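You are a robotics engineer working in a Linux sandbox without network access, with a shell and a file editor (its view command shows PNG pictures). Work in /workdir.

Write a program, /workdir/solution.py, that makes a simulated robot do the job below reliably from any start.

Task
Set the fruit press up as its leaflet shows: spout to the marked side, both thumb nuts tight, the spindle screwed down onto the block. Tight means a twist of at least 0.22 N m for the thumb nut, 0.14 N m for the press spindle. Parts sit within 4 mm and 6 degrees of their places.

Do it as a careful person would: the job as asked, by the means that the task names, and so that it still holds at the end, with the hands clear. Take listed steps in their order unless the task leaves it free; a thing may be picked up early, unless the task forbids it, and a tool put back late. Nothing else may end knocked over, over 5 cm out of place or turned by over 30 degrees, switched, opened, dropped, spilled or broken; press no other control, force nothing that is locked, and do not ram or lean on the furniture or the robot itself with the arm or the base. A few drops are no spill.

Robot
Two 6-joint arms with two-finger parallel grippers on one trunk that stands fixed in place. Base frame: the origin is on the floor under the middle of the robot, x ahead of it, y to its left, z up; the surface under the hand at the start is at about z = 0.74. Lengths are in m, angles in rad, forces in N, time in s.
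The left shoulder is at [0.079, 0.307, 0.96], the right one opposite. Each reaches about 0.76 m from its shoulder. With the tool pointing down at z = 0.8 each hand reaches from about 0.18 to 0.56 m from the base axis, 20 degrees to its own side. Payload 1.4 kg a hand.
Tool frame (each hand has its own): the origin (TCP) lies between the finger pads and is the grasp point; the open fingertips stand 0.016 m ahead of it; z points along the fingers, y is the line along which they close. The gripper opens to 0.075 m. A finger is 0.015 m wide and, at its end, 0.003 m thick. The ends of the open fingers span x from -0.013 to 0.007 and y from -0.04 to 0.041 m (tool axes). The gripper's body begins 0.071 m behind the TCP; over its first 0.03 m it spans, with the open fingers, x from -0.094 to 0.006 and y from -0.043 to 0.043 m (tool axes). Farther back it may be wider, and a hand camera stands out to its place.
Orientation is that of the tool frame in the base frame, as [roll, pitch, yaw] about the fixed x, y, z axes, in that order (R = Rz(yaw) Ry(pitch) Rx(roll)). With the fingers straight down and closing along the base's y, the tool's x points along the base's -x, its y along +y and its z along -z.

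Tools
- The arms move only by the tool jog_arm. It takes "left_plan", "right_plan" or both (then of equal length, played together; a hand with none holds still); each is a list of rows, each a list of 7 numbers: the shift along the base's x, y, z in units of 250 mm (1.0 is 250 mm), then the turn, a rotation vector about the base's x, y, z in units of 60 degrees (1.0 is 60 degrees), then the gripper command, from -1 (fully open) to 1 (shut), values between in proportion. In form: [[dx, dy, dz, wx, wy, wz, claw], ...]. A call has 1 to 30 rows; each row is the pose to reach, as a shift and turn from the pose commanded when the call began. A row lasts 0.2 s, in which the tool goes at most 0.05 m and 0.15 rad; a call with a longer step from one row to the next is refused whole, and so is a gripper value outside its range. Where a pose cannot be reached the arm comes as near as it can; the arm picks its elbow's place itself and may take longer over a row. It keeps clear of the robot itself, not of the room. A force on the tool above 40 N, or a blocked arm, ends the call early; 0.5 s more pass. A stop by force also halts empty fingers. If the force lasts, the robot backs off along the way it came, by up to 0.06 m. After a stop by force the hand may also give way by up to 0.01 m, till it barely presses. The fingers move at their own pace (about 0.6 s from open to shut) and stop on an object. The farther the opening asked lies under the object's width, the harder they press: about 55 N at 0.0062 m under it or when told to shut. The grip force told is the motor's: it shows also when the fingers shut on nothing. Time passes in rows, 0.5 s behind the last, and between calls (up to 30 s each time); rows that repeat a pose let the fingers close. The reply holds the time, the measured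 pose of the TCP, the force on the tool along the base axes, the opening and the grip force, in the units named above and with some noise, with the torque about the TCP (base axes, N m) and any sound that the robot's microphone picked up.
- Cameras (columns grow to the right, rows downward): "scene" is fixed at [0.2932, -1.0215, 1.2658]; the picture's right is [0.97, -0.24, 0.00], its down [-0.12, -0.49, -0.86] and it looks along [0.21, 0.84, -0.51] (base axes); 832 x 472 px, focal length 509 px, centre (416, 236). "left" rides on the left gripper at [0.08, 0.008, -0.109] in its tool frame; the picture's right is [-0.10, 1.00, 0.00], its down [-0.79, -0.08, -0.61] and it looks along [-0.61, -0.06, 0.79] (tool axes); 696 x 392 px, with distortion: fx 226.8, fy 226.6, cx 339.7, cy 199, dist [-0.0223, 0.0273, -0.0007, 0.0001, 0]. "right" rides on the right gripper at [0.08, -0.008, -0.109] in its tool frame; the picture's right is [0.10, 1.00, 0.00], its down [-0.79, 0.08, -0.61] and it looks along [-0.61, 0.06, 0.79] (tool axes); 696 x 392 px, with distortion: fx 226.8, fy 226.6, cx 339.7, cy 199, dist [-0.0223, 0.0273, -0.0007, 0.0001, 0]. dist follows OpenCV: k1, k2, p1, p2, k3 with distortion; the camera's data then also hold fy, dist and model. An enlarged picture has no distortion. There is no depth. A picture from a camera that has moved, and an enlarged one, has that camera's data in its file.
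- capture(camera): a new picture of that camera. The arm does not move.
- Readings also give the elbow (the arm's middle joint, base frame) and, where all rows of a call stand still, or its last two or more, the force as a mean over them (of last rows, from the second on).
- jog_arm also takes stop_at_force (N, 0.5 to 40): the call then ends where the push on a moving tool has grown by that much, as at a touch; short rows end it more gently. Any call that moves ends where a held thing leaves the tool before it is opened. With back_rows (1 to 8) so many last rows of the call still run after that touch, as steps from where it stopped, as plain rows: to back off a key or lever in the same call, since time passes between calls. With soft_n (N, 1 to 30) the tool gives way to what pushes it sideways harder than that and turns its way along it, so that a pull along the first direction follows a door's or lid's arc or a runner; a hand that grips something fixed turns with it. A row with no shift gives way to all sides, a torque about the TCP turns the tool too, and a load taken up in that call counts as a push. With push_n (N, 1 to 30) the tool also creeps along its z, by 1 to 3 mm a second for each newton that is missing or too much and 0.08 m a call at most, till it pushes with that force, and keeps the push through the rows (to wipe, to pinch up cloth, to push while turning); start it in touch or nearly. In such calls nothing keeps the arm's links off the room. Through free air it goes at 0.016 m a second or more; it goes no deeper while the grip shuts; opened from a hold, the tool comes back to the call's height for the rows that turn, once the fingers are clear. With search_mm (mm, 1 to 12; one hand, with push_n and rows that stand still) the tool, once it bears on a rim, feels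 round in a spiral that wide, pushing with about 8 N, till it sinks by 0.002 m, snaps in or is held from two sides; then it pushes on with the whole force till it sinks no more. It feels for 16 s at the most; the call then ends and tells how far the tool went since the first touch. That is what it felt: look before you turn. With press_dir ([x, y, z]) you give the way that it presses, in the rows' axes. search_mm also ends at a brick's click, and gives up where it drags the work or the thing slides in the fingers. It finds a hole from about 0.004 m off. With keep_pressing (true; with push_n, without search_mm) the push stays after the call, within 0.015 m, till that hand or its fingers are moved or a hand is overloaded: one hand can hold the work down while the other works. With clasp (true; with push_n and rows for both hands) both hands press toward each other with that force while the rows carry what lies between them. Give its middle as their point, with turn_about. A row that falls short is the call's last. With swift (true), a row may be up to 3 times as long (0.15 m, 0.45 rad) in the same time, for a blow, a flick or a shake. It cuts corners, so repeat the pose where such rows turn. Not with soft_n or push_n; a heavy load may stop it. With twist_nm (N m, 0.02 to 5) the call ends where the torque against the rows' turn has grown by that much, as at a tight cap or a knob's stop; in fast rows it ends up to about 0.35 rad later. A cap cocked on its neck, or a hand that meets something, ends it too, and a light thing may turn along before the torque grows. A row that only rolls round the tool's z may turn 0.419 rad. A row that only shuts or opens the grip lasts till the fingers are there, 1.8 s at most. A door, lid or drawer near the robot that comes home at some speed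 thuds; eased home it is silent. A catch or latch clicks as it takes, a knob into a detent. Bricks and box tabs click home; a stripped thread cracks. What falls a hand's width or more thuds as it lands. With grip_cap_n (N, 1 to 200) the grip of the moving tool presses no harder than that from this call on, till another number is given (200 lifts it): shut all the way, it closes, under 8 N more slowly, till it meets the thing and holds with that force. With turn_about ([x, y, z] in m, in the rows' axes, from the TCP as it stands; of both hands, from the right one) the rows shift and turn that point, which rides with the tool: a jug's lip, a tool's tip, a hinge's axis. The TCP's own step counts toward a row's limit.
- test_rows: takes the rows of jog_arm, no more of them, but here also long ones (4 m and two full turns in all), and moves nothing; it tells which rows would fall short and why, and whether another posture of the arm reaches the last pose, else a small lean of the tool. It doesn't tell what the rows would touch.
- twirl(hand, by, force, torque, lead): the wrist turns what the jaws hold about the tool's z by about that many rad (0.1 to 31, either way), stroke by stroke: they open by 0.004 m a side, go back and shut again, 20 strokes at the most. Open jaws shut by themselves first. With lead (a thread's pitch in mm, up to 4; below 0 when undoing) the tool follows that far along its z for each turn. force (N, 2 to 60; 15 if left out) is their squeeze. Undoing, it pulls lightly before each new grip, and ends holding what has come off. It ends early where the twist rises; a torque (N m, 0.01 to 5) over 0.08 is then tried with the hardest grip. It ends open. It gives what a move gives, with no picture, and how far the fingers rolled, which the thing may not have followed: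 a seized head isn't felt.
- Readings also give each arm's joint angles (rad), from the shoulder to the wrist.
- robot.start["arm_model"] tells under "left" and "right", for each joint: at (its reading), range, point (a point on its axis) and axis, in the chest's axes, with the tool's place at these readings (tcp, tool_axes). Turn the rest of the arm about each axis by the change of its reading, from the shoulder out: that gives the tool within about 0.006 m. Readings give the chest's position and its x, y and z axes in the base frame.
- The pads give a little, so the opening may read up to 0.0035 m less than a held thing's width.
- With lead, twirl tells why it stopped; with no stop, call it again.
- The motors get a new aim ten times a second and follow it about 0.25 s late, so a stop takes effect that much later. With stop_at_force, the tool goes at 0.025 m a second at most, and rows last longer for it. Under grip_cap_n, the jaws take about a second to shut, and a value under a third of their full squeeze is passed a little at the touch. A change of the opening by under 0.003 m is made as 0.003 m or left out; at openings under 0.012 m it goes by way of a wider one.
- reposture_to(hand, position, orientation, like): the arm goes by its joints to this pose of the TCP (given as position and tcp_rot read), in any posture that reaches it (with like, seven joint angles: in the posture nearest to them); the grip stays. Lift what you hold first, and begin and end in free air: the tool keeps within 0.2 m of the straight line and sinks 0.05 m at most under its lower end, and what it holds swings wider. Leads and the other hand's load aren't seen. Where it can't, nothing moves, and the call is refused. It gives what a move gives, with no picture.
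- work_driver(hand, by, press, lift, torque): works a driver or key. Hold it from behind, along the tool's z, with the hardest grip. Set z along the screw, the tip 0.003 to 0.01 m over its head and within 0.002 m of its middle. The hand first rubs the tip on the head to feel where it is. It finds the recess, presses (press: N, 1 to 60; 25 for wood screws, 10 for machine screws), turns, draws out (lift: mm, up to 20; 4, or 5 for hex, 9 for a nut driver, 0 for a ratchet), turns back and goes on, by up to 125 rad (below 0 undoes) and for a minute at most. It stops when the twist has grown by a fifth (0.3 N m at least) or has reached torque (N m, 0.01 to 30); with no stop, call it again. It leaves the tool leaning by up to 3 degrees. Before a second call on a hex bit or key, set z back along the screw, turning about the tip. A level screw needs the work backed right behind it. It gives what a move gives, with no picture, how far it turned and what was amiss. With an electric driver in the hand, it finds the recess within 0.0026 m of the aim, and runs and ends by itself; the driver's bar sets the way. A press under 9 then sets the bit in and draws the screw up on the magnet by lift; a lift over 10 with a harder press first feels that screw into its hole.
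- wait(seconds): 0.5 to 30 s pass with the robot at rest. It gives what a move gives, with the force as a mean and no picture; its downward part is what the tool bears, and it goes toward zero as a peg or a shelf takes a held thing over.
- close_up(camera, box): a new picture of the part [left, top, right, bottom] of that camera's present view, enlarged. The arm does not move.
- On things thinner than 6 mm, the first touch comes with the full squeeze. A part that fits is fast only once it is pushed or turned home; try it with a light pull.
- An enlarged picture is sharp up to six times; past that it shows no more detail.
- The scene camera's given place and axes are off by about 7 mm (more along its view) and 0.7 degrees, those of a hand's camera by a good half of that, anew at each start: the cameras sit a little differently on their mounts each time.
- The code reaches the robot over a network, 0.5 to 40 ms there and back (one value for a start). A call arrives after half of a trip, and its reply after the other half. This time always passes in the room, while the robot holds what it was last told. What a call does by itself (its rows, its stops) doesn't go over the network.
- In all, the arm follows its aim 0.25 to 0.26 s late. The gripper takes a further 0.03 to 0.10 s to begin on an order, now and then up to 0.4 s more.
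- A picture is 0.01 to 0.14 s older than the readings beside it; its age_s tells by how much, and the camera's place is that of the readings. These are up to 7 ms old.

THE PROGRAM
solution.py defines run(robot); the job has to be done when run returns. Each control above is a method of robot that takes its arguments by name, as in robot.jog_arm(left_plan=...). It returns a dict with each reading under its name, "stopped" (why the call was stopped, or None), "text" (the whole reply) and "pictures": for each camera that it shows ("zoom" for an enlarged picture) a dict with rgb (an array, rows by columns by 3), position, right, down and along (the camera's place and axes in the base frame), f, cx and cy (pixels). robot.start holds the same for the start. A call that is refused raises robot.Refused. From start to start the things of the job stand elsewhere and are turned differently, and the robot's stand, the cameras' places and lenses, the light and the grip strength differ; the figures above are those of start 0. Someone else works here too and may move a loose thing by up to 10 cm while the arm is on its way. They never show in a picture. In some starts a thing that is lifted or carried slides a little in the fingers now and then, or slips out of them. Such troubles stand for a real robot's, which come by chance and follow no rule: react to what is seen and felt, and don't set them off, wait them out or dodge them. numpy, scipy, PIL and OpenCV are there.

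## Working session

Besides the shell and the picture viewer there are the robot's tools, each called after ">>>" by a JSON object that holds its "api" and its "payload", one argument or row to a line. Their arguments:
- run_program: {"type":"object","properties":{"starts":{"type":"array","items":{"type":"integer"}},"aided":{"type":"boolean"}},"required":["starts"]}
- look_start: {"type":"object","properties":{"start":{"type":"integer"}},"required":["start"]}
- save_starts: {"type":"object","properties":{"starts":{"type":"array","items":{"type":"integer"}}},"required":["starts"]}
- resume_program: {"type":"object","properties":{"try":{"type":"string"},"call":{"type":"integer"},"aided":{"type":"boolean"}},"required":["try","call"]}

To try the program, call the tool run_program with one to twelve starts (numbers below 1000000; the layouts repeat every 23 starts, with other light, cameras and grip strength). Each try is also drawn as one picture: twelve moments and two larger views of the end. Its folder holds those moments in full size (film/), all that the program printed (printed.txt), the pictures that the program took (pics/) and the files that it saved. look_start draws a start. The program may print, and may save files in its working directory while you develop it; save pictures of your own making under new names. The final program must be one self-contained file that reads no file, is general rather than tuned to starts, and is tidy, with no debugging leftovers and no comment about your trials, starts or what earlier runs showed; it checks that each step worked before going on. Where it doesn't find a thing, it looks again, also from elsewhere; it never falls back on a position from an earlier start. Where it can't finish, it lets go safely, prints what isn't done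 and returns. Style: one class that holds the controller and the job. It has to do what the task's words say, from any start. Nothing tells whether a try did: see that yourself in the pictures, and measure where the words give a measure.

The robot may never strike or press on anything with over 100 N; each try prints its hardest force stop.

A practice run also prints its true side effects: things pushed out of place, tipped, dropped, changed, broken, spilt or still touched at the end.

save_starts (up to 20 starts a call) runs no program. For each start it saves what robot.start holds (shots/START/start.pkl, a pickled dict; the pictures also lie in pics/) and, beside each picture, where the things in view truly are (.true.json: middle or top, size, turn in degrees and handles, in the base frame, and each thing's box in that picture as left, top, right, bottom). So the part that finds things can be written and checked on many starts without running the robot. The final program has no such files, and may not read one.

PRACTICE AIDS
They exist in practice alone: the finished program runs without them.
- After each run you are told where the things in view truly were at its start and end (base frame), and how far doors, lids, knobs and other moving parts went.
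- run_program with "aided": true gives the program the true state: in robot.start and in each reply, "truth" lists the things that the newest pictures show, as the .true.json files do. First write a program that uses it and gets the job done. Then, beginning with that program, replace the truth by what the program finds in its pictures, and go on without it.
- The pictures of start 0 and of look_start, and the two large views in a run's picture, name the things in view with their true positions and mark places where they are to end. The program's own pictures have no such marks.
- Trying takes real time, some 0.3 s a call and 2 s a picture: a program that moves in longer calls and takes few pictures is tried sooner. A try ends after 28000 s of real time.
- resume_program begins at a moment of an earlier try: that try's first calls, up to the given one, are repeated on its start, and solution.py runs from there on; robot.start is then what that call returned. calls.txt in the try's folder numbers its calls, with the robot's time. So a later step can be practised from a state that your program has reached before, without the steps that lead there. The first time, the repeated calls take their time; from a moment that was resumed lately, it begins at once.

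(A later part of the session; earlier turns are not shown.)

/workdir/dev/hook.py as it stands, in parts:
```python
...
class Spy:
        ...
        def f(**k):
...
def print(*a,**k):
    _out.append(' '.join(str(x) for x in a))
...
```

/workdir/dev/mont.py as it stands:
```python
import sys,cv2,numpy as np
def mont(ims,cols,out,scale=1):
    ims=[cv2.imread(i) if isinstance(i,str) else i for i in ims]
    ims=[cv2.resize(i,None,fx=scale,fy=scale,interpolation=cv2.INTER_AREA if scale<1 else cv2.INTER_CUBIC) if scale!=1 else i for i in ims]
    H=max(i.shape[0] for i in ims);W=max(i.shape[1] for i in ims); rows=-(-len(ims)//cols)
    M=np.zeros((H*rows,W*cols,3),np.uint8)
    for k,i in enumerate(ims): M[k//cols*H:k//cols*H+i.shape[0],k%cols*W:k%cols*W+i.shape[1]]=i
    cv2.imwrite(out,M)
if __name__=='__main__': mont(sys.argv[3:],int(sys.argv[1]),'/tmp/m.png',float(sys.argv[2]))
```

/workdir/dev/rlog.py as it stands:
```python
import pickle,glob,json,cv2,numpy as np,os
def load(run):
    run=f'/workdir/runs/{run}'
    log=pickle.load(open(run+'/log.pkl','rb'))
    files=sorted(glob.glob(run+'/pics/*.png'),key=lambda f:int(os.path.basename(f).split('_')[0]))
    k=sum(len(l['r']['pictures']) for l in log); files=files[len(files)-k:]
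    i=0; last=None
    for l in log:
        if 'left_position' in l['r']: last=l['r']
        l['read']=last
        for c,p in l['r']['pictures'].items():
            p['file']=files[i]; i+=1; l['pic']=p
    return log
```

>>> {"api": "run_program", "payload": {
  "starts": [138,139,140,141,144,146,147,149,150,152,155,157],
  "aided": true
}}

```text
start 138: the program ran to its end; ended at 1570 s after 1106 calls; force stops 0; side effects: none; picture: runs/040_start138/film.png
truly, at the start (base frame, m): juice pan middle [0.585, 0.087, 0.751], turned 95.0 degrees; slatted press basket middle [0.268, -0.245, 0.782], turned 64.0 degrees; pressing plate middle [0.386, 0.117, 0.754], turned 71.0 degrees; packing block middle [0.557, 0.216, 0.756], turned -173.0 degrees; cross beam middle [0.598, -0.392, 0.751], turned 86.0 degrees; thumb nut middle [0.458, -0.339, 0.793], turned -67.0 degrees; thumb nut middle [0.478, -0.385, 0.793], turned -67.0 degrees; press spindle middle [0.401, -0.564, 0.748], turned 15.0 degrees; spindle rest middle [0.48, -0.39, 0.761], turned -67.0 degrees; press frame middle [0.495, -0.15, 0.833], turned -90.0 degrees
truly, at the end (base frame, m): juice pan middle [0.479, -0.149, 0.777], turned -89.0 degrees; slatted press basket middle [0.496, -0.149, 0.812], turned -89.0 degrees; pressing plate middle [0.494, -0.151, 0.846], turned 20.0 degrees; packing block middle [0.494, -0.152, 0.86], turned 140.0 degrees; cross beam middle [0.495, -0.149, 0.907], turned -90.0 degrees; thumb nut middle [0.495, -0.062, 0.929], turned 92.0 degrees; thumb nut middle [0.495, -0.238, 0.929], turned 80.0 degrees; press spindle middle [0.495, -0.149, 0.925], turned 77.0 degrees; spindle rest middle [0.48, -0.39, 0.761], turned -67.0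 degrees; clay seedling pot middle [0.05, 0.705, 0.964], turned 0.0 degrees; press frame middle [0.495, -0.15, 0.833], turned -90.0 degrees
The press is set up.
real 2305 sim 1569.8 calls 1106 in calls 2125

start 139: the program ran to its end; ended at 1554 s after 1074 calls; force stops 0; side effects: none; picture: runs/040_start139/film.png
truly, at the start (base frame, m): juice pan middle [0.594, 0.182, 0.751], turned -115.0 degrees; slatted press basket middle [0.315, -0.275, 0.782], turned -157.0 degrees; pressing plate middle [0.391, 0.279, 0.754], turned -104.0 degrees; packing block middle [0.257, 0.062, 0.756], turned 93.0 degrees; cross beam middle [0.659, -0.235, 0.751], turned -84.0 degrees; thumb nut middle [0.331, -0.389, 0.793], turned -74.0 degrees; thumb nut middle [0.345, -0.437, 0.793], turned -74.0 degrees; press spindle middle [0.467, -0.442, 0.748], turned 36.0 degrees; press frame middle [0.495, -0.1, 0.833], turned -90.0 degrees; spindle rest middle [0.346, -0.442, 0.761], turned -74.0 degrees
truly, at the end (base frame, m): juice pan middle [0.479, -0.099, 0.777], turned -90.0 degrees; slatted press basket middle [0.494, -0.099, 0.812], turned -28.0 degrees; pressing plate middle [0.495, -0.099, 0.846], turned 167.0 degrees; packing block middle [0.495, -0.1, 0.86], turned -12.0 degrees; cross beam middle [0.495, -0.1, 0.907], turned -90.0 degrees; thumb nut middle [0.495, -0.012, 0.929], turned 128.0 degrees; thumb nut middle [0.495, -0.188, 0.929], turned 124.0 degrees; press spindle middle [0.495, -0.1, 0.925], turned 94.0 degrees; spindle rest middle [0.346, -0.442, 0.761], turned -74.0 degrees; press frame middle [0.495, -0.1, 0.833], turned -90.0 degrees
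The press is set up.
real 2345 sim 1554.3 calls 1074 in calls 2155

start 140: the program ran to its end; ended at 1577 s after 1086 calls; force stops 0; side effects: none; picture: runs/040_start140/film.png
truly, at the start (base frame, m): juice pan middle [0.582, 0.252, 0.751], turned 44.0 degrees; slatted press basket middle [0.541, -0.216, 0.782], turned 11.0 degrees; pressing plate middle [0.505, 0.474, 0.754], turned -31.0 degrees; packing block middle [0.344, 0.115, 0.756], turned 156.0 degrees; cross beam middle [0.309, -0.531, 0.751], turned -163.0 degrees; thumb nut middle [0.362, -0.27, 0.793], turned -83.0 degrees; thumb nut middle [0.368, -0.319, 0.793], turned -83.0 degrees; press spindle middle [0.493, -0.414, 0.748], turned 34.0 degrees; press frame middle [0.495, 0.0, 0.833], turned -90.0 degrees; spindle rest middle [0.369, -0.324, 0.761], turned -83.0 degrees
truly, at the end (base frame, m): juice pan middle [0.479, 0.001, 0.777], turned -90.0 degrees; slatted press basket middle [0.495, 0.0, 0.812], turned -2.0 degrees; pressing plate middle [0.494, 0.0, 0.846], turned -109.0 degrees; packing block middle [0.494, 0.0, 0.86], turned 152.0 degrees; cross beam middle [0.495, 0.0, 0.907], turned -90.0 degrees; thumb nut middle [0.495, 0.088, 0.929], turned 112.0 degrees; thumb nut middle [0.495, -0.088, 0.929], turned -180.0 degrees; press spindle middle [0.495, 0.0, 0.925], turned 98.0 degrees; spindle rest middle [0.369, -0.324, 0.761], turned -83.0 degrees
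Trying again: the pan is not where it was
The press is set up.
real 2360 sim 1577.2 calls 1086 in calls 2161

start 141: the program ran to its end; ended at 1664 s after 1182 calls; force stops 0; side effects: none; picture: runs/040_start141/film.png
truly, at the start (base frame, m): juice pan middle [0.295, 0.297, 0.751], turned 125.0 degrees; slatted press basket middle [0.572, -0.16, 0.782], turned -126.0 degrees; pressing plate middle [0.453, 0.484, 0.754], turned -131.0 degrees; packing block middle [0.704, 0.29, 0.756], turned 38.0 degrees; cross beam middle [0.603, -0.337, 0.751], turned 173.0 degrees; thumb nut middle [0.346, -0.253, 0.793], turned -75.0 degrees; thumb nut middle [0.359, -0.302, 0.793], turned -75.0 degrees; press spindle middle [0.252, -0.03, 0.748], turned -115.0 degrees; spindle rest middle [0.36, -0.306, 0.761], turned -75.0 degrees; press frame middle [0.495, 0.05, 0.833], turned -90.0 degrees
truly, at the end (base frame, m): juice pan middle [0.479, 0.05, 0.777], turned -90.0 degrees; slatted press basket middle [0.495, 0.049, 0.812], turned -113.0 degrees; pressing plate middle [0.496, 0.05, 0.846], turned -148.0 degrees; packing block middle [0.495, 0.05, 0.86], turned 19.0 degrees; cross beam middle [0.496, 0.05, 0.907], turned -90.0 degrees; thumb nut middle [0.495, 0.138, 0.929], turned 75.0 degrees; thumb nut middle [0.495, -0.038, 0.929], turned -92.0 degrees; press spindle middle [0.496, 0.05, 0.925], turned 106.0 degrees; spindle rest middle [0.36, -0.306, 0.761], turned -75.0 degrees
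Trying again: the pan is not where it was
The press is set up.
real 2482 sim 1663.8 calls 1182 in calls 2257

start 144: the program ran to its end; ended at 1796 s after 1290 calls; force stops 0; side effects: none; picture: runs/040_start144/film.png
truly, at the start (base frame, m): juice pan middle [0.504, 0.068, 0.751], turned -95.0 degrees; slatted press basket middle [0.252, -0.273, 0.782], turned -149.0 degrees; pressing plate middle [0.318, 0.24, 0.754], turned 2.0 degrees; packing block middle [0.475, 0.192, 0.756], turned 83.0 degrees; cross beam middle [0.53, -0.468, 0.751], turned 92.0 degrees; thumb nut middle [0.461, -0.357, 0.793], turned -89.0 degrees; thumb nut middle [0.462, -0.407, 0.793], turned -89.0 degrees; press spindle middle [0.758, -0.42, 0.748], turned -47.0 degrees; press frame middle [0.495, -0.15, 0.833], turned -90.0 degrees; spindle rest middle [0.462, -0.412, 0.761], turned -89.0 degrees
truly, at the end (base frame, m): juice pan middle [0.478, -0.149, 0.777], turned -90.0 degrees; slatted press basket middle [0.495, -0.149, 0.812], turned 47.0 degrees; pressing plate middle [0.495, -0.148, 0.846], turned -85.0 degrees; packing block middle [0.494, -0.148, 0.86], turned 20.0 degrees; cross beam middle [0.495, -0.15, 0.907], turned -90.0 degrees; thumb nut middle [0.495, -0.062, 0.929], turned -8.0 degrees; thumb nut middle [0.495, -0.238, 0.929], turned 13.0 degrees; press spindle middle [0.495, -0.15, 0.925], turned 69.0 degrees; spindle rest middle [0.462, -0.412, 0.761], turned -89.0 degrees; clay seedling pot middle [0.05, 0.705, 0.964], turned 0.0 degrees; press frame middle [0.495, -0.15, 0.833], turned -90.0 degrees
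Trying again: stopped in row 6 (right hand): the held thing left the tool; the commanded pose is now the measured one
Trying again: stopped in row 10 (right hand): the held thing left the tool; the commanded pose is now the measured one
Trying again: the beam is not where it was
The press is set up.
real 2557 sim 1795.7 calls 1290 in calls 2347

start 146: the program ran to its end; ended at 1505 s after 1013 calls; force stops 0; side effects: none; picture: runs/040_start146/film.png
truly, at the start (base frame, m): juice pan middle [0.475, 0.018, 0.751], turned -35.0 degrees; slatted press basket middle [0.297, -0.26, 0.782], turned 83.0 degrees; pressing plate middle [0.477, 0.22, 0.754], turned -2.0 degrees; packing block middle [0.624, -0.11, 0.756], turned 50.0 degrees; cross beam middle [0.552, -0.547, 0.751], turned 93.0 degrees; thumb nut middle [0.455, -0.615, 0.793], turned -88.0 degrees; thumb nut middle [0.457, -0.665, 0.793], turned -88.0 degrees; press spindle middle [0.43, -0.423, 0.748], turned -124.0 degrees; spindle rest middle [0.457, -0.67, 0.761], turned -88.0 degrees
truly, at the end (base frame, m): juice pan middle [0.478, -0.25, 0.777], turned -90.0 degrees; slatted press basket middle [0.495, -0.25, 0.812], turned -31.0 degrees; pressing plate middle [0.496, -0.25, 0.846], turned -82.0 degrees; packing block middle [0.496, -0.25, 0.86], turned 34.0 degrees; cross beam middle [0.495, -0.25, 0.907], turned -90.0 degrees; thumb nut middle [0.495, -0.162, 0.929], turned 72.0 degrees; thumb nut middle [0.495, -0.338, 0.929], turned 51.0 degrees; press spindle middle [0.495, -0.25, 0.925], turned 58.0 degrees; press frame middle [0.495, -0.25, 0.833], turned -90.0 degrees
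The press is set up.
real 2250 sim 1504.5 calls 1013 in calls 2068

start 147: the program ran to its end; ended at 1480 s after 1037 calls; force stops 0; side effects: none; picture: runs/040_start147/film.png
truly, at the start (base frame, m): juice pan middle [0.295, 0.127, 0.751], turned -79.0 degrees; slatted press basket middle [0.25, -0.23, 0.782], turned -106.0 degrees; pressing plate middle [0.53, 0.309, 0.754], turned 117.0 degrees; packing block middle [0.447, 0.06, 0.756], turned 72.0 degrees; cross beam middle [0.564, -0.457, 0.751], turned -55.0 degrees; thumb nut middle [0.374, -0.361, 0.793], turned -60.0 degrees; thumb nut middle [0.399, -0.404, 0.793], turned -60.0 degrees; press spindle middle [0.543, -0.681, 0.748], turned 115.0 degrees; spindle rest middle [0.402, -0.409, 0.761], turned -60.0 degrees; clay seedling pot middle [0.05, 0.705, 0.964], turned 0.0 degrees
truly, at the end (base frame, m): juice pan middle [0.479, -0.15, 0.777], turned -90.0 degrees; slatted press basket middle [0.494, -0.15, 0.812], turned 90.0 degrees; pressing plate middle [0.496, -0.15, 0.846], turned 109.0 degrees; packing block middle [0.495, -0.15, 0.86], turned 37.0 degrees; cross beam middle [0.494, -0.149, 0.907], turned 90.0 degrees; thumb nut middle [0.495, -0.062, 0.929], turned 145.0 degrees; thumb nut middle [0.495, -0.238, 0.929], turned 16.0 degrees; press spindle middle [0.494, -0.149, 0.925], turned 78.0 degrees; spindle rest middle [0.402, -0.409, 0.761], turned -60.0 degrees; press frame middle [0.495, -0.15, 0.833], turned -90.0 degrees
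The press is set up.
real 2240 sim 1480.0 calls 1037 in calls 2072

start 149: the program ran to its end; ended at 1503 s after 1074 calls; force stops 0; side effects: none; picture: runs/040_start149/film.png
truly, at the start (base frame, m): juice pan middle [0.382, 0.234, 0.751], turned -95.0 degrees; slatted press basket middle [0.541, -0.252, 0.782], turned -94.0 degrees; pressing plate middle [0.392, 0.401, 0.754], turned -109.0 degrees; packing block middle [0.586, 0.307, 0.756], turned -178.0 degrees; cross beam middle [0.337, -0.287, 0.751], turned 107.0 degrees; thumb nut middle [0.427, -0.337, 0.793], turned -88.0 degrees; thumb nut middle [0.428, -0.387, 0.793], turned -88.0 degrees; press spindle middle [0.537, -0.377, 0.748], turned 107.0 degrees; press frame middle [0.495, 0.0, 0.833], turned -90.0 degrees; spindle rest middle [0.429, -0.392, 0.761], turned -88.0 degrees
truly, at the end (base frame, m): juice pan middle [0.478, -0.001, 0.777], turned -90.0 degrees; slatted press basket middle [0.494, 0.0, 0.812], turned -43.0 degrees; pressing plate middle [0.494, -0.001, 0.846], turned 142.0 degrees; packing block middle [0.494, -0.001, 0.86], turned 159.0 degrees; cross beam middle [0.495, 0.0, 0.907], turned -90.0 degrees; thumb nut middle [0.495, -0.088, 0.929], turned 91.0 degrees; thumb nut middle [0.495, 0.088, 0.929], turned 27.0 degrees; press spindle middle [0.495, 0.0, 0.925], turned 85.0 degrees; spindle rest middle [0.429, -0.392, 0.761], turned -88.0 degrees
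The press is set up.
real 2306 sim 1502.6 calls 1074 in calls 2131

start 150: the program ran to its end; ended at 1548 s after 1061 calls; force stops 0; side effects: none; picture: runs/040_start150/film.png
truly, at the start (base frame, m): juice pan middle [0.493, -0.011, 0.751], turned 94.0 degrees; slatted press basket middle [0.319, -0.383, 0.782], turned -12.0 degrees; pressing plate middle [0.334, 0.12, 0.754], turned 88.0 degrees; packing block middle [0.311, -0.024, 0.756], turned 129.0 degrees; cross beam middle [0.632, -0.149, 0.751], turned 97.0 degrees; thumb nut middle [0.483, -0.47, 0.793], turned -107.0 degrees; thumb nut middle [0.468, -0.518, 0.793], turned -107.0 degrees; press spindle middle [0.555, -0.73, 0.748], turned -166.0 degrees; spindle rest middle [0.467, -0.523, 0.761], turned -107.0 degrees; press frame middle [0.495, -0.25, 0.833], turned -90.0 degrees
truly, at the end (base frame, m): juice pan middle [0.481, -0.25, 0.777], turned -90.0 degrees; slatted press basket middle [0.497, -0.251, 0.812], turned -111.0 degrees; pressing plate middle [0.496, -0.25, 0.846], turned 31.0 degrees; packing block middle [0.496, -0.251, 0.86], turned -1.0 degrees; cross beam middle [0.495, -0.25, 0.907], turned 90.0 degrees; thumb nut middle [0.495, -0.162, 0.929], turned 60.0 degrees; thumb nut middle [0.495, -0.338, 0.929], turned 3.0 degrees; press spindle middle [0.495, -0.25, 0.925], turned 58.0 degrees; clay seedling pot middle [0.05, 0.605, 0.964], turned 0.0 degrees; press frame middle [0.495, -0.25, 0.833], turned -90.0 degrees; spindle rest middle [0.467, -0.523, 0.761], turned -107.0 degrees; clay seedling pot middle [-0.1, 0.605, 0.964], turned 0.0 degrees
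Trying again: the basket is not where it was
Trying again: stopped in row 5 (right hand): the held thing left the tool; the commanded pose is now the measured one
The press is set up.
real 2276 sim 1548.4 calls 1061 in calls 2047

start 152: the program ran to its end; ended at 1508 s after 1048 calls; force stops 0; side effects: none; picture: runs/040_start152/film.png
truly, at the start (base frame, m): juice pan middle [0.48, 0.215, 0.751], turned 20.0 degrees; slatted press basket middle [0.246, -0.236, 0.782], turned -101.0 degrees; pressing plate middle [0.401, 0.387, 0.754], turned -93.0 degrees; packing block middle [0.669, 0.071, 0.756], turned 76.0 degrees; cross beam middle [0.578, -0.302, 0.751], turned 115.0 degrees; thumb nut middle [0.378, -0.355, 0.793], turned -84.0 degrees; thumb nut middle [0.383, -0.404, 0.793], turned -84.0 degrees; press spindle middle [0.587, -0.495, 0.748], turned 163.0 degrees; press frame middle [0.495, -0.05, 0.833], turned -90.0 degrees; spindle rest middle [0.384, -0.409, 0.761], turned -84.0 degrees
truly, at the end (base frame, m): juice pan middle [0.479, -0.05, 0.777], turned -90.0 degrees; slatted press basket middle [0.496, -0.05, 0.812], turned 112.0 degrees; pressing plate middle [0.495, -0.05, 0.846], turned 157.0 degrees; packing block middle [0.495, -0.05, 0.86], turned 75.0 degrees; cross beam middle [0.494, -0.05, 0.907], turned -90.0 degrees; thumb nut middle [0.495, -0.138, 0.929], turned -17.0 degrees; thumb nut middle [0.495, 0.038, 0.929], turned 112.0 degrees; press spindle middle [0.494, -0.05, 0.925], turned 76.0 degrees; spindle rest middle [0.384, -0.409, 0.761], turned -84.0 degrees
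The press is set up.
real 2308 sim 1508.2 calls 1048 in calls 2124

start 155: the program ran to its end; ended at 1689 s after 1224 calls; force stops 0; side effects: none; picture: runs/040_start155/film.png
truly, at the start (base frame, m): juice pan middle [0.466, 0.184, 0.751], turned -69.0 degrees; slatted press basket middle [0.492, -0.249, 0.782], turned 173.0 degrees; pressing plate middle [0.359, 0.359, 0.754], turned -123.0 degrees; packing block middle [0.611, 0.34, 0.756], turned -110.0 degrees; cross beam middle [0.648, -0.385, 0.751], turned -99.0 degrees; thumb nut middle [0.424, -0.381, 0.793], turned -115.0 degrees; thumb nut middle [0.403, -0.426, 0.793], turned -115.0 degrees; press spindle middle [0.565, -0.443, 0.748], turned -33.0 degrees; spindle rest middle [0.401, -0.431, 0.761], turned -115.0 degrees; press frame middle [0.545, -0.05, 0.833], turned -90.0 degrees
truly, at the end (base frame, m): juice pan middle [0.528, -0.051, 0.777], turned -90.0 degrees; slatted press basket middle [0.545, -0.05, 0.812], turned -178.0 degrees; pressing plate middle [0.545, -0.052, 0.846], turned -115.0 degrees; packing block middle [0.544, -0.051, 0.86], turned -132.0 degrees; cross beam middle [0.546, -0.051, 0.907], turned -90.0 degrees; thumb nut middle [0.545, -0.138, 0.929], turned -48.0 degrees; thumb nut middle [0.545, 0.038, 0.929], turned -7.0 degrees; press spindle middle [0.546, -0.051, 0.925], turned 113.0 degrees; spindle rest middle [0.401, -0.431, 0.761], turned -115.0 degrees
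Trying again: stopped in row 6 (right hand): the arm was blocked (hand on something outside); the commanded pose is now the measured one
Trying again: stopped in row 8 (right hand): the held thing left the tool; the commanded pose is now the measured one
The press is set up.
real 2525 sim 1689.3 calls 1224 in calls 2304

start 157: the program ran to its end; ended at 971 s after 841 calls; force stops 1, the hardest at 40 N; side effects: press base was pushed out of place; picture: runs/040_start157/film.png
truly, at the start (base frame, m): juice pan middle [0.514, 0.3, 0.751], turned -63.0 degrees; slatted press basket middle [0.667, -0.15, 0.782], turned -179.0 degrees; pressing plate middle [0.5, 0.531, 0.754], turned -180.0 degrees; packing block middle [0.355, 0.08, 0.756], turned 135.0 degrees; cross beam middle [0.607, -0.339, 0.751], turned 122.0 degrees; thumb nut middle [0.474, -0.19, 0.793], turned -111.0 degrees; thumb nut middle [0.456, -0.236, 0.793], turned -111.0 degrees; press spindle middle [0.32, -0.334, 0.748], turned 113.0 degrees; press frame middle [0.545, 0.05, 0.833], turned -90.0 degrees; spindle rest middle [0.454, -0.241, 0.761], turned -111.0 degrees
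truly, at the end (base frame, m): juice pan middle [0.463, -0.003, 0.777], turned -77.0 degrees; slatted press basket middle [0.477, 0.0, 0.812], turned 177.0 degrees; pressing plate middle [0.475, 0.0, 0.846], turned 149.0 degrees; packing block middle [0.475, -0.001, 0.86], turned -137.0 degrees; cross beam middle [0.428, 0.003, 0.899], turned -110.0 degrees; thumb nut middle [0.474, -0.19, 0.793], turned -111.0 degrees; thumb nut middle [0.456, -0.236, 0.793], turned -111.0 degrees; press spindle middle [0.32, -0.334, 0.748], turned 113.0 degrees; spindle rest middle [0.454, -0.241, 0.761], turned -111.0 degrees
Trying again: the basket slid toward the fingertips
Trying again: the beam is not where it was
Trying again: something holds the right hand up
Trying again: something holds the right hand up
Trying again: stopped in row 5 (right hand): the force on the tool passed its limit at 40 N (the readings are from after the stop); the commanded pose
Trying again: something holds the right hand up
Trying again: stopped in row 4 (right hand): the arm was blocked; the commanded pose is now the measured one
Trying again: something holds the right hand up
Trying again: stopped in row 15 (right hand): the arm was blocked; the commanded pose is now the measured one
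Trying again: something holds the right hand up
Trying again: something holds the right hand up
Trying again: stopped in row 6 (right hand): the arm was blocked; the commanded pose is now the measured one
Trying again: the beam has shifted in the fingers
Trying again: stopped in row 8 (right hand): the held thing left the tool; the commanded pose is now the measured one
Giving up: the beam didn't get to its place. Not done: beam, nut 1, nut 2, spindle.
real 1630 sim 971.4 calls 841 in calls 1436
```

```bash
cd /workdir/dev; awk '/INSTALL beam/{on=1} on' ../runs/040_start157/dev.txt | grep -v "review\|bearing" | cut -c1-165 | head -90
```

```text
INSTALL beam
[457 494s] plan beam right cost 6.28 final tilt 30 heading -58 at [-0.015 -0.     0.012]
[460 499s] look right beam 0.17 [-14.5, -6.3, 1.2, 0.0, -0.0, -1.5] vs true [28.1, 34.8, 1.1, -0.4, 0.0, 179.6]
Trying again: the beam is not where it was
[465 506s] look right beam 0.28 [-21.5, -8.1, 0.0, 0.1, -0.2, -1.3] vs true [22.1, 34.0, -0.1, -0.7, -0.2, 179.8]
[467 509s] look right beam 0.2 [0.5, -18.9, -0.5, 0.0, -0.0, -1.5] vs true [44.2, 23.4, -0.7, -0.4, 0.0, 179.5]
[470 517s] look left beam 0.18 [-25.5, -33.6, 0.7, 0.0, 0.0, -9.1] vs true [18.3, 8.4, 0.6, -0.3, -0.0, 171.9]
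[474 525s] scan right beam 0.94 1.0 [ 0.5625 -0.3842  0.7404] vs true [0.0, 0.5, 0.4, -0.3, -0.2, 179.8]
[476 528s] look right beam 0.94 [-0.5, -1.7, -0.3, 0.0, -0.1, -0.3] vs true [-0.5, -1.2, 0.0, -0.5, -0.2, 179.5]
[476 528s] plan beam right cost 6.06 final tilt 20 heading -60 at [-0.015 -0.     0.012]
[478 531s] look right beam 0.87 [1.1, 2.2, 0.4, -0.1, -0.0, 0.3] vs true [0.5, 1.0, 0.4, -0.6, -0.1, 179.8]
[480 533s] look right beam 0.86 [-0.6, -0.4, 0.6, -0.1, -0.0, -0.1] vs true [-0.0, 0.7, 1.0, -0.7, 0.1, 179.6]
[481 535s] lead right False 0.0018
[482 536s] lead right False 0.0029
[483 536s] lead right False 0.0032
[484 537s] lead right False 0.0035
[486 539s] took right beam 0.036
[487 540s] lead right True 0.0222
[489 542s] hold right beam 0.8 [-0.3, -0.8, 0.6, -1.0, 0.6, -0.4] 
[489 542s] plan beam right cost 6.43 stage [0.3662 0.0245] tilt 19 heading 86 at 
[491 574s] lead right True 0.0126
[493 579s] lead right True 0.0078
[496 582s] hold right beam 0.85 [0.1, 1.2, -0.4, -0.1, -0.4, 0.0] 
[502 590s] look right beam 0.85 [0.6, -0.8, 1.8, -0.0, -0.0, -0.2] vs true [2.0, -1.9, 1.8, -0.0, 0.1, 179.4]
[502 590s] plan beam right cost 3.94 final tilt 50 heading 85 at [-0.06   0.     0.012]
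[504 593s] look right beam 0.81 [-0.4, -0.5, -1.4, 0.2, -0.0, -0.1] vs true [1.6, -2.4, 0.4, -0.0, -0.2, 179.4]
[506 595s] look right beam 0.69 [-2.4, 1.2, 0.4, 0.1, 0.0, 0.7] vs true [-0.9, -1.2, 0.8, 0.0, 0.4, -180.0]
[507 597s] lead right False 0.0015
[508 597s] lead right False 0.0018
[509 598s] lead right False 0.0022
[511 600s] took right beam 0.0358
[512 602s] lead right True 0.0268
[513 604s] lead right True 0.0327
[515 605s] hold right beam 0.72 [-0.6, -0.3, -1.6, -0.2, 0.6, 0.2] 
[515 605s] plan beam right cost 1.77 final tilt 50 heading 89 at 
[516 608s] lead right True 0.0072
[519 612s] hold right beam 0.73 [0.0, 0.0, -0.2, -0.1, -0.4, 0.0] 
[521 612s] gauge right beam 0.67 [1.6, 0.5, -0.5, 0.0, 0.3, 0.5] vs true [4.0, -1.0, 0.5, 0.4, -0.5, -178.6]
[524 615s] gauge left beam 0.67 [0.1, 0.5, 1.1, 0.3, -1.3, -0.3] vs true [2.4, -1.0, 2.1, 2.8, -0.2, -179.4]
[524 615s] miss beam [-4.5, 0.8, -11.3, 0.1, 1.2, -0.1] F [-5.2, -1.9, -6.2] vs true [4.5, -1.8, 1.3, 1.8, -0.2, -178.9]
[524 615s] lead right True 0.0122
[525 617s] lead right True 0.0074
[526 618s] lead right True 0.0126
[527 619s] lead right True 0.0083
[528 620s] lead right True 0.011
[529 621s] lead right True 0.0139
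[532 622s] gauge right beam 0.65 [1.0, 1.3, -1.5, -0.2, 0.6, -0.1] vs true [5.3, -0.0, -0.4, -0.9, -0.3, -179.0]
[534 622s] gauge left beam 0.72 [-1.6, 0.5, -0.5, 0.1, 0.1, -0.9] vs true [2.7, -0.9, 0.6, -0.1, 0.2, -179.8]
[537 626s] gauge left beam 0.8 [-4.0, 1.3, -1.6, -0.4, 0.4, -0.6] vs true [0.3, -0.1, -0.5, -0.5, -0.6, -179.5]
[537 626s] miss beam [1.2, 0.4, 0.1, -0.1, -0.4, -0.4] F [0.9, 0.0, -3.1] vs true [2.8, -1.4, -0.1, -0.6, 0.2, -178.6]
[537 626s] lead right True 0.0008
[538 626s] lead right True 0.0076
[539 628s] lead right True 0.0049
[541 630s] miss beam [0.9, 1.3, -31.8, 0.4, -0.6, 0.1] F [1.7, 0.3, -3.4] vs true [2.2, -1.3, 0.8, -1.0, -0.7, -179.1]
[542 631s] miss beam [-0.1, 0.1, -31.4, 0.2, -0.0, 0.2] F [3.1, 2.2, -3.2] vs true [1.1, -0.1, 0.4, -0.1, -0.3, -179.2]
[543 632s] miss beam [-0.9, 0.2, -30.9, 0.0, 0.6, -0.0] F [4.3, 1.9, -1.7] vs true [1.9, -0.2, 0.9, 1.0, -0.0, -179.0]
[544 633s] miss beam [-1.2, 0.1, -30.5, -0.2, 1.0, -0.1] F [3.1, 0.9, -1.8] vs true [2.2, -1.1, -0.5, 1.6, 0.4, -178.9]
[545 635s] miss beam [-0.7, -1.5, -25.6, -1.5, 1.2, -0.4] F [1.3, -1.0, -2.5] vs true [0.7, 0.5, -0.4, 1.9, 2.3, -178.6]
[545 635s] caught 0.0256 0.0161
[546 636s] lead right True 0.0214
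[547 638s] lead right True 0.0337
[548 639s] lead right True 0.0412
[549 640s] lead right True 0.0475
[550 641s] lead right True 0.0428
[551 642s] lead right True 0.0388
[552 644s] lead right True 0.0347
[553 645s] lead right True 0.0317
[555 647s] miss beam [1.2, 0.8, -29.8, -0.6, 0.0, -0.0] F [3.1, 1.9, -2.0] vs true [1.8, -0.8, 3.8, 0.1, 1.0, -179.0]
[555 647s] caught 0.0298 0.0133
[556 648s] lead right True 0.0064
[557 650s] lead right True 0.0118
[558 651s] lead right True 0.0172
[559 652s] lead right True 0.0221
[560 653s] lead right True 0.0271
[561 654s] lead right True 0.0307
[562 656s] lead right True 0.0361
[563 657s] lead right True 0.0398
[565 659s] miss beam [-2.0, 0.2, -28.9, 0.0, -0.3, 0.2] F [5.1, 0.9, -2.1] vs true [3.0, -1.2, 5.9, -0.4, -0.1, -179.2]
[566 660s] miss beam [-1.1, 0.1, -28.5, -0.0, -0.1, -0.1] F [-5.2, -0.9, -5.9] vs true [2.1, -1.1, 5.5, -0.2, 0.1, -178.9]
[567 661s] miss beam [-1.6, 0.1, -28.5, -0.1, -0.0, -0.1] F [0.4, 0.1, -1.8] vs true [2.6, -1.1, 5.5, -0.1, 0.2, -178.9]
[568 663s] miss beam [-1.8, -1.1, -13.5, -0.7, -0.1, -0.3] F [7.1, 1.1, -0.4] vs true [1.8, 0.1, 5.5, -0.1, 1.2, -178.7]
[569 664s] miss beam [-1.3, -1.4, -12.8, -0.7, 0.0, -0.3] F [-1.1, -1.3, -3.5] vs true [1.3, 0.4, 4.8, 0.0, 1.2, -178.7]
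[570 665s] miss beam [-0.9, -1.6, -11.7, -0.9, 0.4, -0.4] F [-7.2, -3.7, -3.6] vs true [0.9, 0.6, 4.7, 0.6, 1.4, -178.6]
[570 665s] caught 0.0117 0.0138
[571 667s] lead right True 0.0059
[572 668s] lead right True 0.0098
[573 669s] lead right True 0.0132
[574 669s] lead right True 0.0156
[575 670s] lead right True 0.0187
[576 671s] lead right True 0.0214
```

View /workdir/runs/040_start157/film.png

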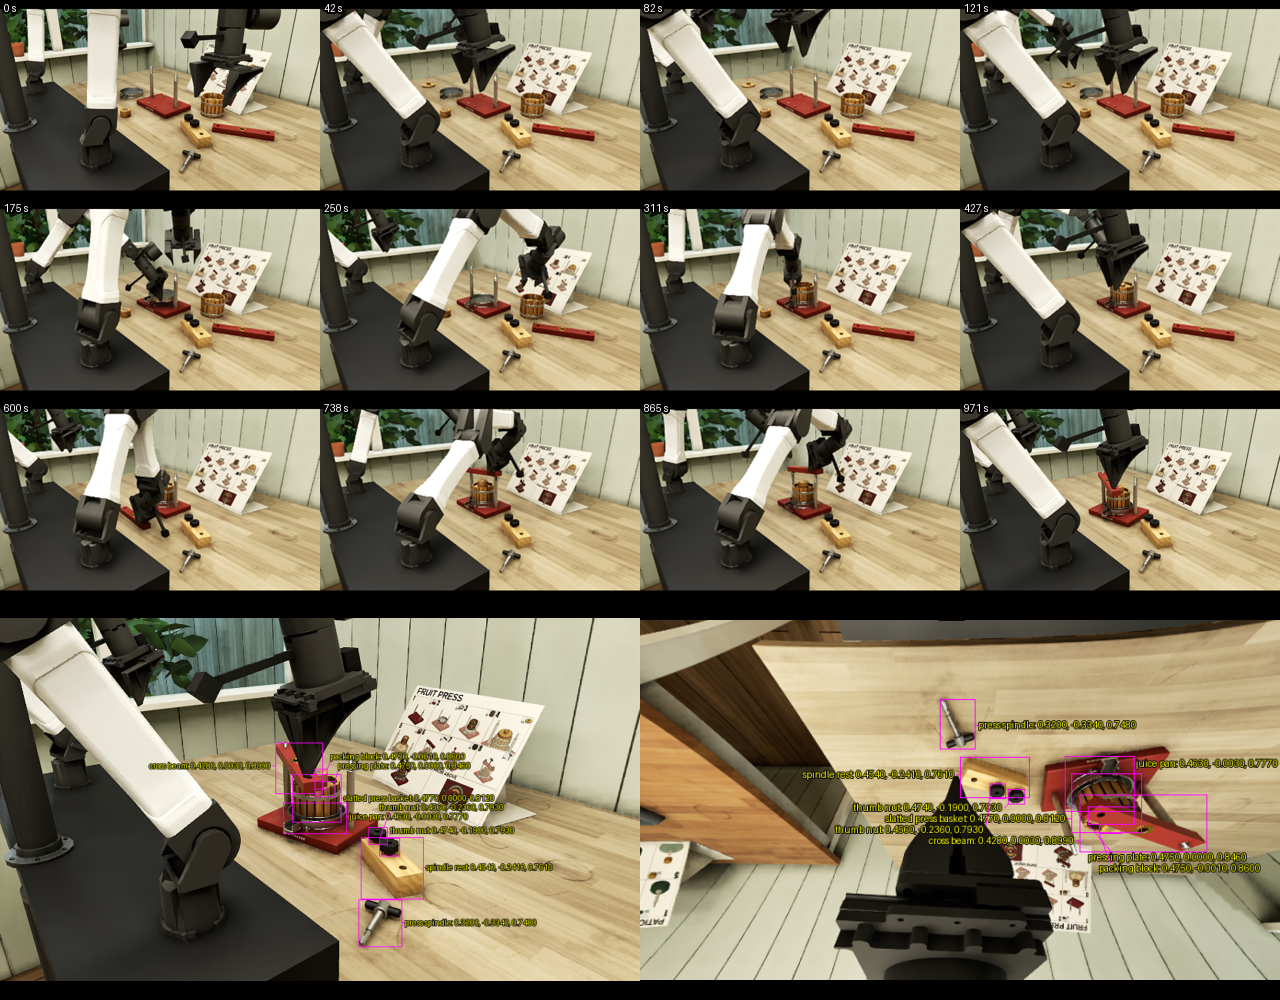

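```bash
cd /workdir/dev; awk '/^\[576 /{on=1} on' ../runs/040_start157/dev.txt | grep -v "review\|lead" | cut -c1-150 | head -60; python - <<'P'
from lib import *
L=load('040_start157'); last=None
for l in L:
    if 536<=l['n']<=720 and l['name']=='jog_arm':
        t={t['name']:t for t in (l['r'].get('truth') or [])}; f=t.get('press frame'); b=t.get('cross beam')
        cur=(f and (f['centre'],f['yaw'],f['tilt']))
        if f and (last is None or norm(np.subtract(cur[0],last[0]))>.003): print(l['n'],cur,b and (b['centre'],b['yaw'],b['tilt']),l['r']['right_joint angles'][3]); last=cur
P
```

```text
[580 674s] miss beam [-0.3, -1.4, -13.6, 0.0, 0.8, -0.0] F [9.1, 0.7, -1.3] vs true [0.3, 1.4, 4.6, 1.3, -0.0, -179.0]
[581 675s] miss beam [0.2, -1.1, -12.8, -0.1, 1.0, 0.0] F [-2.3, -1.7, -6.4] vs true [-0.2, 1.1, 3.8, 1.5, 0.2, -179.0]
[581 675s] caught 0.0128 0.0209
[591 684s] miss beam [-1.5, 2.4, -13.9, 0.2, 0.3, -0.0] F [2.7, 3.1, -5.6] vs true [2.5, -2.4, 4.9, 0.5, -0.3, -180.0]
[592 686s] miss beam [-1.6, 2.6, -13.2, 0.1, 0.4, -0.0] F [0.9, 1.8, -4.4] vs true [2.6, -2.6, 4.2, 0.6, -0.1, -180.0]
[593 687s] miss beam [-2.0, 2.3, -12.0, -0.9, 0.4, 0.3] F [8.3, 3.1, -0.9] vs true [2.1, -2.3, 5.0, 0.6, 1.4, -179.3]
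[593 687s] caught 0.012 0.0198
[601 695s] miss beam [-1.4, -1.3, -12.2, 0.4, 0.4, 0.1] F [-3.5, -1.5, -2.5] vs true [1.4, 0.3, 4.2, 0.6, -0.6, -179.1]
[602 696s] miss beam [-1.2, -1.6, -11.8, -0.1, -0.1, 0.1] F [6.2, 0.4, -0.5] vs true [1.2, 0.6, 4.8, -0.1, 0.2, -179.1]
[603 697s] miss beam [-1.2, -1.6, -10.2, -0.6, -0.3, 0.0] F [4.5, -0.8, 1.2] vs true [1.2, 0.6, 4.2, -0.4, 0.9, -179.0]
[603 697s] caught 0.0102 0.019
[613 707s] miss beam [0.6, 0.6, -11.2, 0.4, 0.7, 0.1] F [5.3, 3.1, -5.6] vs true [-0.6, -0.6, 4.2, 1.1, -0.6, -179.0]
[614 708s] miss beam [0.8, -0.1, -11.6, -0.3, 0.9, -0.0] F [10.8, 3.0, -2.3] vs true [-0.8, 0.1, 4.6, 1.4, 0.5, -178.9]
[614 708s] caught 0.0116 0.0139
[623 717s] miss beam [-2.4, 2.0, -13.1, 0.1, -0.0, 0.2] F [11.9, 4.6, -2.2] vs true [3.4, -2.0, 5.1, 0.0, 0.1, 179.8]
[624 718s] miss beam [-2.1, 1.9, -11.1, -0.1, -0.1, 0.1] F [-9.6, -0.7, -7.2] vs true [2.1, -1.9, 4.1, 0.1, -0.2, 179.9]
[625 719s] miss beam [-1.7, 1.2, -10.8, -0.2, -0.1, 0.1] F [4.9, 1.4, -1.7] vs true [2.7, -1.2, 3.8, 0.1, -0.3, 179.9]
[625 719s] caught 0.0108 0.0134
Trying again: something holds the right hand up
[630 726s] hold right beam 0.74 [-0.2, 0.2, -0.9, -2.2, 1.0, -0.8] 
[630 726s] plan beam right cost 1.54 final tilt 52 heading 90 at 
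Trying again: something holds the right hand up
[636 734s] hold right beam 0.75 [0.4, -0.9, 2.3, -0.1, -1.2, -0.0] 
  [637] stopped: stopped in row 5 (right hand): the force on the tool passed its limit at 40 N (the readings are from after the stop); the commanded p
Trying again: stopped in row 5 (right hand): the force on the tool passed its limit at 40 N (the readings are from after the stop); the commanded pose
[638 736s] hold right beam 0.8 [0.3, -0.5, -0.3, -0.2, -0.3, -0.0] 
[638 736s] plan beam right cost 1.7 final tilt 52 heading 90 at 
Trying again: something holds the right hand up
[644 745s] hold right beam 0.68 [0.5, 0.1, 0.0, 0.2, 0.1, -0.4] 
[644 745s] plan beam right cost 1.75 final tilt 52 heading -270 at 
  [648] stopped: stopped in row 4 (right hand): the arm was blocked; the commanded pose is now the measured one
Trying again: stopped in row 4 (right hand): the arm was blocked; the commanded pose is now the measured one
[649 751s] hold right beam 0.86 [0.2, 1.1, 0.7, 0.8, -0.2, -0.2] 
Trying again: something holds the right hand up
[653 759s] hold right beam 0.65 [0.5, 0.4, 0.9, -0.0, 0.0, 0.1] 
[653 759s] plan beam right cost 1.87 final tilt 51 heading -270 at 
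  [654] stopped: stopped in row 15 (right hand): the arm was blocked; the commanded pose is now the measured one
  [654] text: right hand out of reach, approached as far as the arm can: row 14 (row 14: the arm can't take that pose from this posture; short by 0.00
Trying again: stopped in row 15 (right hand): the arm was blocked; the commanded pose is now the measured one
[655 763s] hold right beam 0.65 [-0.2, -2.8, -5.3, -0.2, -0.4, 0.1] 
[655 763s] plan beam right cost 2.92 final tilt 51 heading -270 at 
[665 776s] hold right beam 0.8 [-0.0, 1.6, 8.3, 0.9, 1.2, -0.5] 
[666 776s] bearing right frame 0.5 [-0.7, 1.1, 2.0, 0.1, 0.0, 0.0] 
[667 776s] gauge right beam 0.72 [0.6, -0.9, -2.2, -0.3, -0.4, 0.0] vs true [-1.6, -5.4, 22.6, 0.9, -0.9, 176.1]
[669 779s] bearing left frame 0.33 [-5.4, -5.5, 3.1, -0.4, 0.0, -0.4] 
[670 779s] gauge left beam 0.25 [2.2, 3.8, 2.6, 0.5, 1.7, -3.7] vs true [0.2, -0.7, 27.4, 3.9, -2.2, 172.3]
[670 779s] miss beam [-4.2, 1.9, -20.7, -0.6, -0.6, 0.8] F [3.3, -12.1, 2.5] vs true [-1.9, -5.1, 22.7, 0.9, -1.0, 176.2]
[679 788s] bearing right frame 0.37 [-3.7, 1.1, 1.2, -0.0, 0.1, 0.1] 
[680 788s] gauge right beam 0.72 [-1.0, 1.1, -8.7, -1.6, 0.6, -0.1] vs true [-5.6, -3.5, 2.4, 1.4, 3.7, 176.4]
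[681 788s] bearing left frame 0.4 [-5.5, -6.5, 4.0, -0.5, 0.1, -0.3] 
[682 788s] gauge left beam 0.73 [-1.4, -10.1, -10.8, -3.9, -0.8, 0.3] vs true [-6.5, -14.6, 0.3, -0.7, 7.3, 176.6]
[684 793s] bearing left frame 0.57 [-3.1, -14.2, 1.0, -0.3, -0.0, -0.6] 
[685 793s] gauge left beam 0.81 [2.1, 3.3, -11.9, -2.9, 0.1, 1.0] vs true [-2.3, -1.5, -0.9, 0.7, 5.7, 177.4]
[685 793s] miss beam [1.1, 0.9, 12.4, 3.5, -0.3, -0.4] F [-0.8, -20.5, 5.9] vs true [-7.1, -2.9, 0.6, 0.6, 5.3, 177.3]
[693 802s] bearing right frame 0.48 [-2.3, -0.9, -0.4, -0.0, 0.0, -0.0] 
[694 802s] gauge right beam 0.84 [1.2, -1.4, 2.9, -0.6, 1.0, 0.5] vs true [-4.6, -2.1, 10.8, 2.0, 1.7, 177.8]
[695 802s] bearing left frame 0.56 [-2.9, -14.1, 1.4, -0.3, 0.0, -0.6] 
[696 802s] gauge left beam 0.72 [1.4, 1.0, -9.2, -5.2, 1.0, 1.5] vs true [-4.4, 0.3, -1.2, 2.2, 8.8, 178.6]
[698 806s] bearing left frame 0.46 [-6.1, -6.8, -1.0, -0.3, 0.5, 0.1] 
[699 806s] gauge left beam 0.79 [4.7, -4.8, -7.3, -5.4, -0.3, -0.2] vs true [-1.3, -5.6, 0.6, 0.2, 9.0, 176.9]
538 ([0.545, 0.05, 0.833], -90.0, 0) ([0.542, 0.051, 0.938], -91.0, 1) 0.761
650 ([0.534, 0.044, 0.833], -97.0, 0) ([0.534, 0.045, 0.918], -97.0, 6) 1.023
651 ([0.526, 0.05, 0.834], -102.0, 0) ([0.527, 0.051, 0.918], -103.0, 7) 1.019
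654 ([0.539, 0.037, 0.833], -93.0, 0) ([0.539, 0.038, 0.917], -93.0, 8) 0.471
```

```bash
cd /workdir/dev; grep -B22 -A3 "Trying again: stopped in row 6" ../runs/040_start155/dev.txt | grep -v "review\|bearing" | cut -c1-165
```

```text
[406 412s] gauge right block 0.83 [0.3, 2.0, -2.1, 1.1, -0.1, 0.0] vs true [1.1, 1.5, -0.6, 0.6, -0.4, 45.8]
[409 414s] gauge right block 0.86 [-0.6, 0.4, -1.2, 0.6, 0.0, 0.0] vs true [0.3, -0.1, 0.3, 0.2, -0.1, 45.8]
[409 414s] seated block ([-0.3, -0.9, -0.0, 0.0, -0.2, -0.0], 'vs true [0.5, -0.2, -0.0, -0.0, -0.2, 45.7]', 'z', 0.104)
INSTALL beam
[418 425s] plan beam left cost inf final tilt 30 heading -99 at [-0.06  -0.     0.012]
[418 425s] tows 13 (np.float64(18.53394463354429), 'right')
[421 433s] look right beam 0.88 [-1.4, -0.7, -0.3, -0.1, -0.2, 0.1] vs true [-1.4, -2.4, -0.1, -0.1, -0.5, 0.0]
[423 434s] look right beam 0.85 [-1.1, -0.6, 0.0, 0.0, -0.1, 0.0] vs true [-2.5, -3.0, -0.1, -0.0, -0.6, 0.1]
[424 436s] lead right False 0.0012
[425 437s] lead right False 0.0019
[426 438s] lead right False 0.0024
[427 438s] lead right False 0.0046
[428 439s] lead right False 0.008
[429 440s] lead right False 0.0098
[430 440s] towing [ 0.691  -0.3561  0.7598]
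  [436] stopped: stopped in row 6 (right hand): the arm was blocked (hand on something outside); the commanded pose is now the measured one
Trying again: stopped in row 6 (right hand): the arm was blocked (hand on something outside); the commanded pose is now the measured one
[440 456s] look right beam 0.29 [-0.5, 2.6, -1.9, -0.1, 0.1, 4.0] vs true [30.0, -2.5, -2.0, -0.0, -0.5, -17.9]
[442 460s] look right beam 0.22 [-1.3, 6.0, 0.2, -0.0, 0.0, 3.4] vs true [29.3, 0.9, 0.1, 0.1, -0.6, -18.6]
[445 468s] look left beam 0.29 [-27.1, 3.2, -1.5, 0.0, -0.0, 3.6] vs true [3.4, -2.0, -1.6, 0.1, -0.6, -18.3]
```

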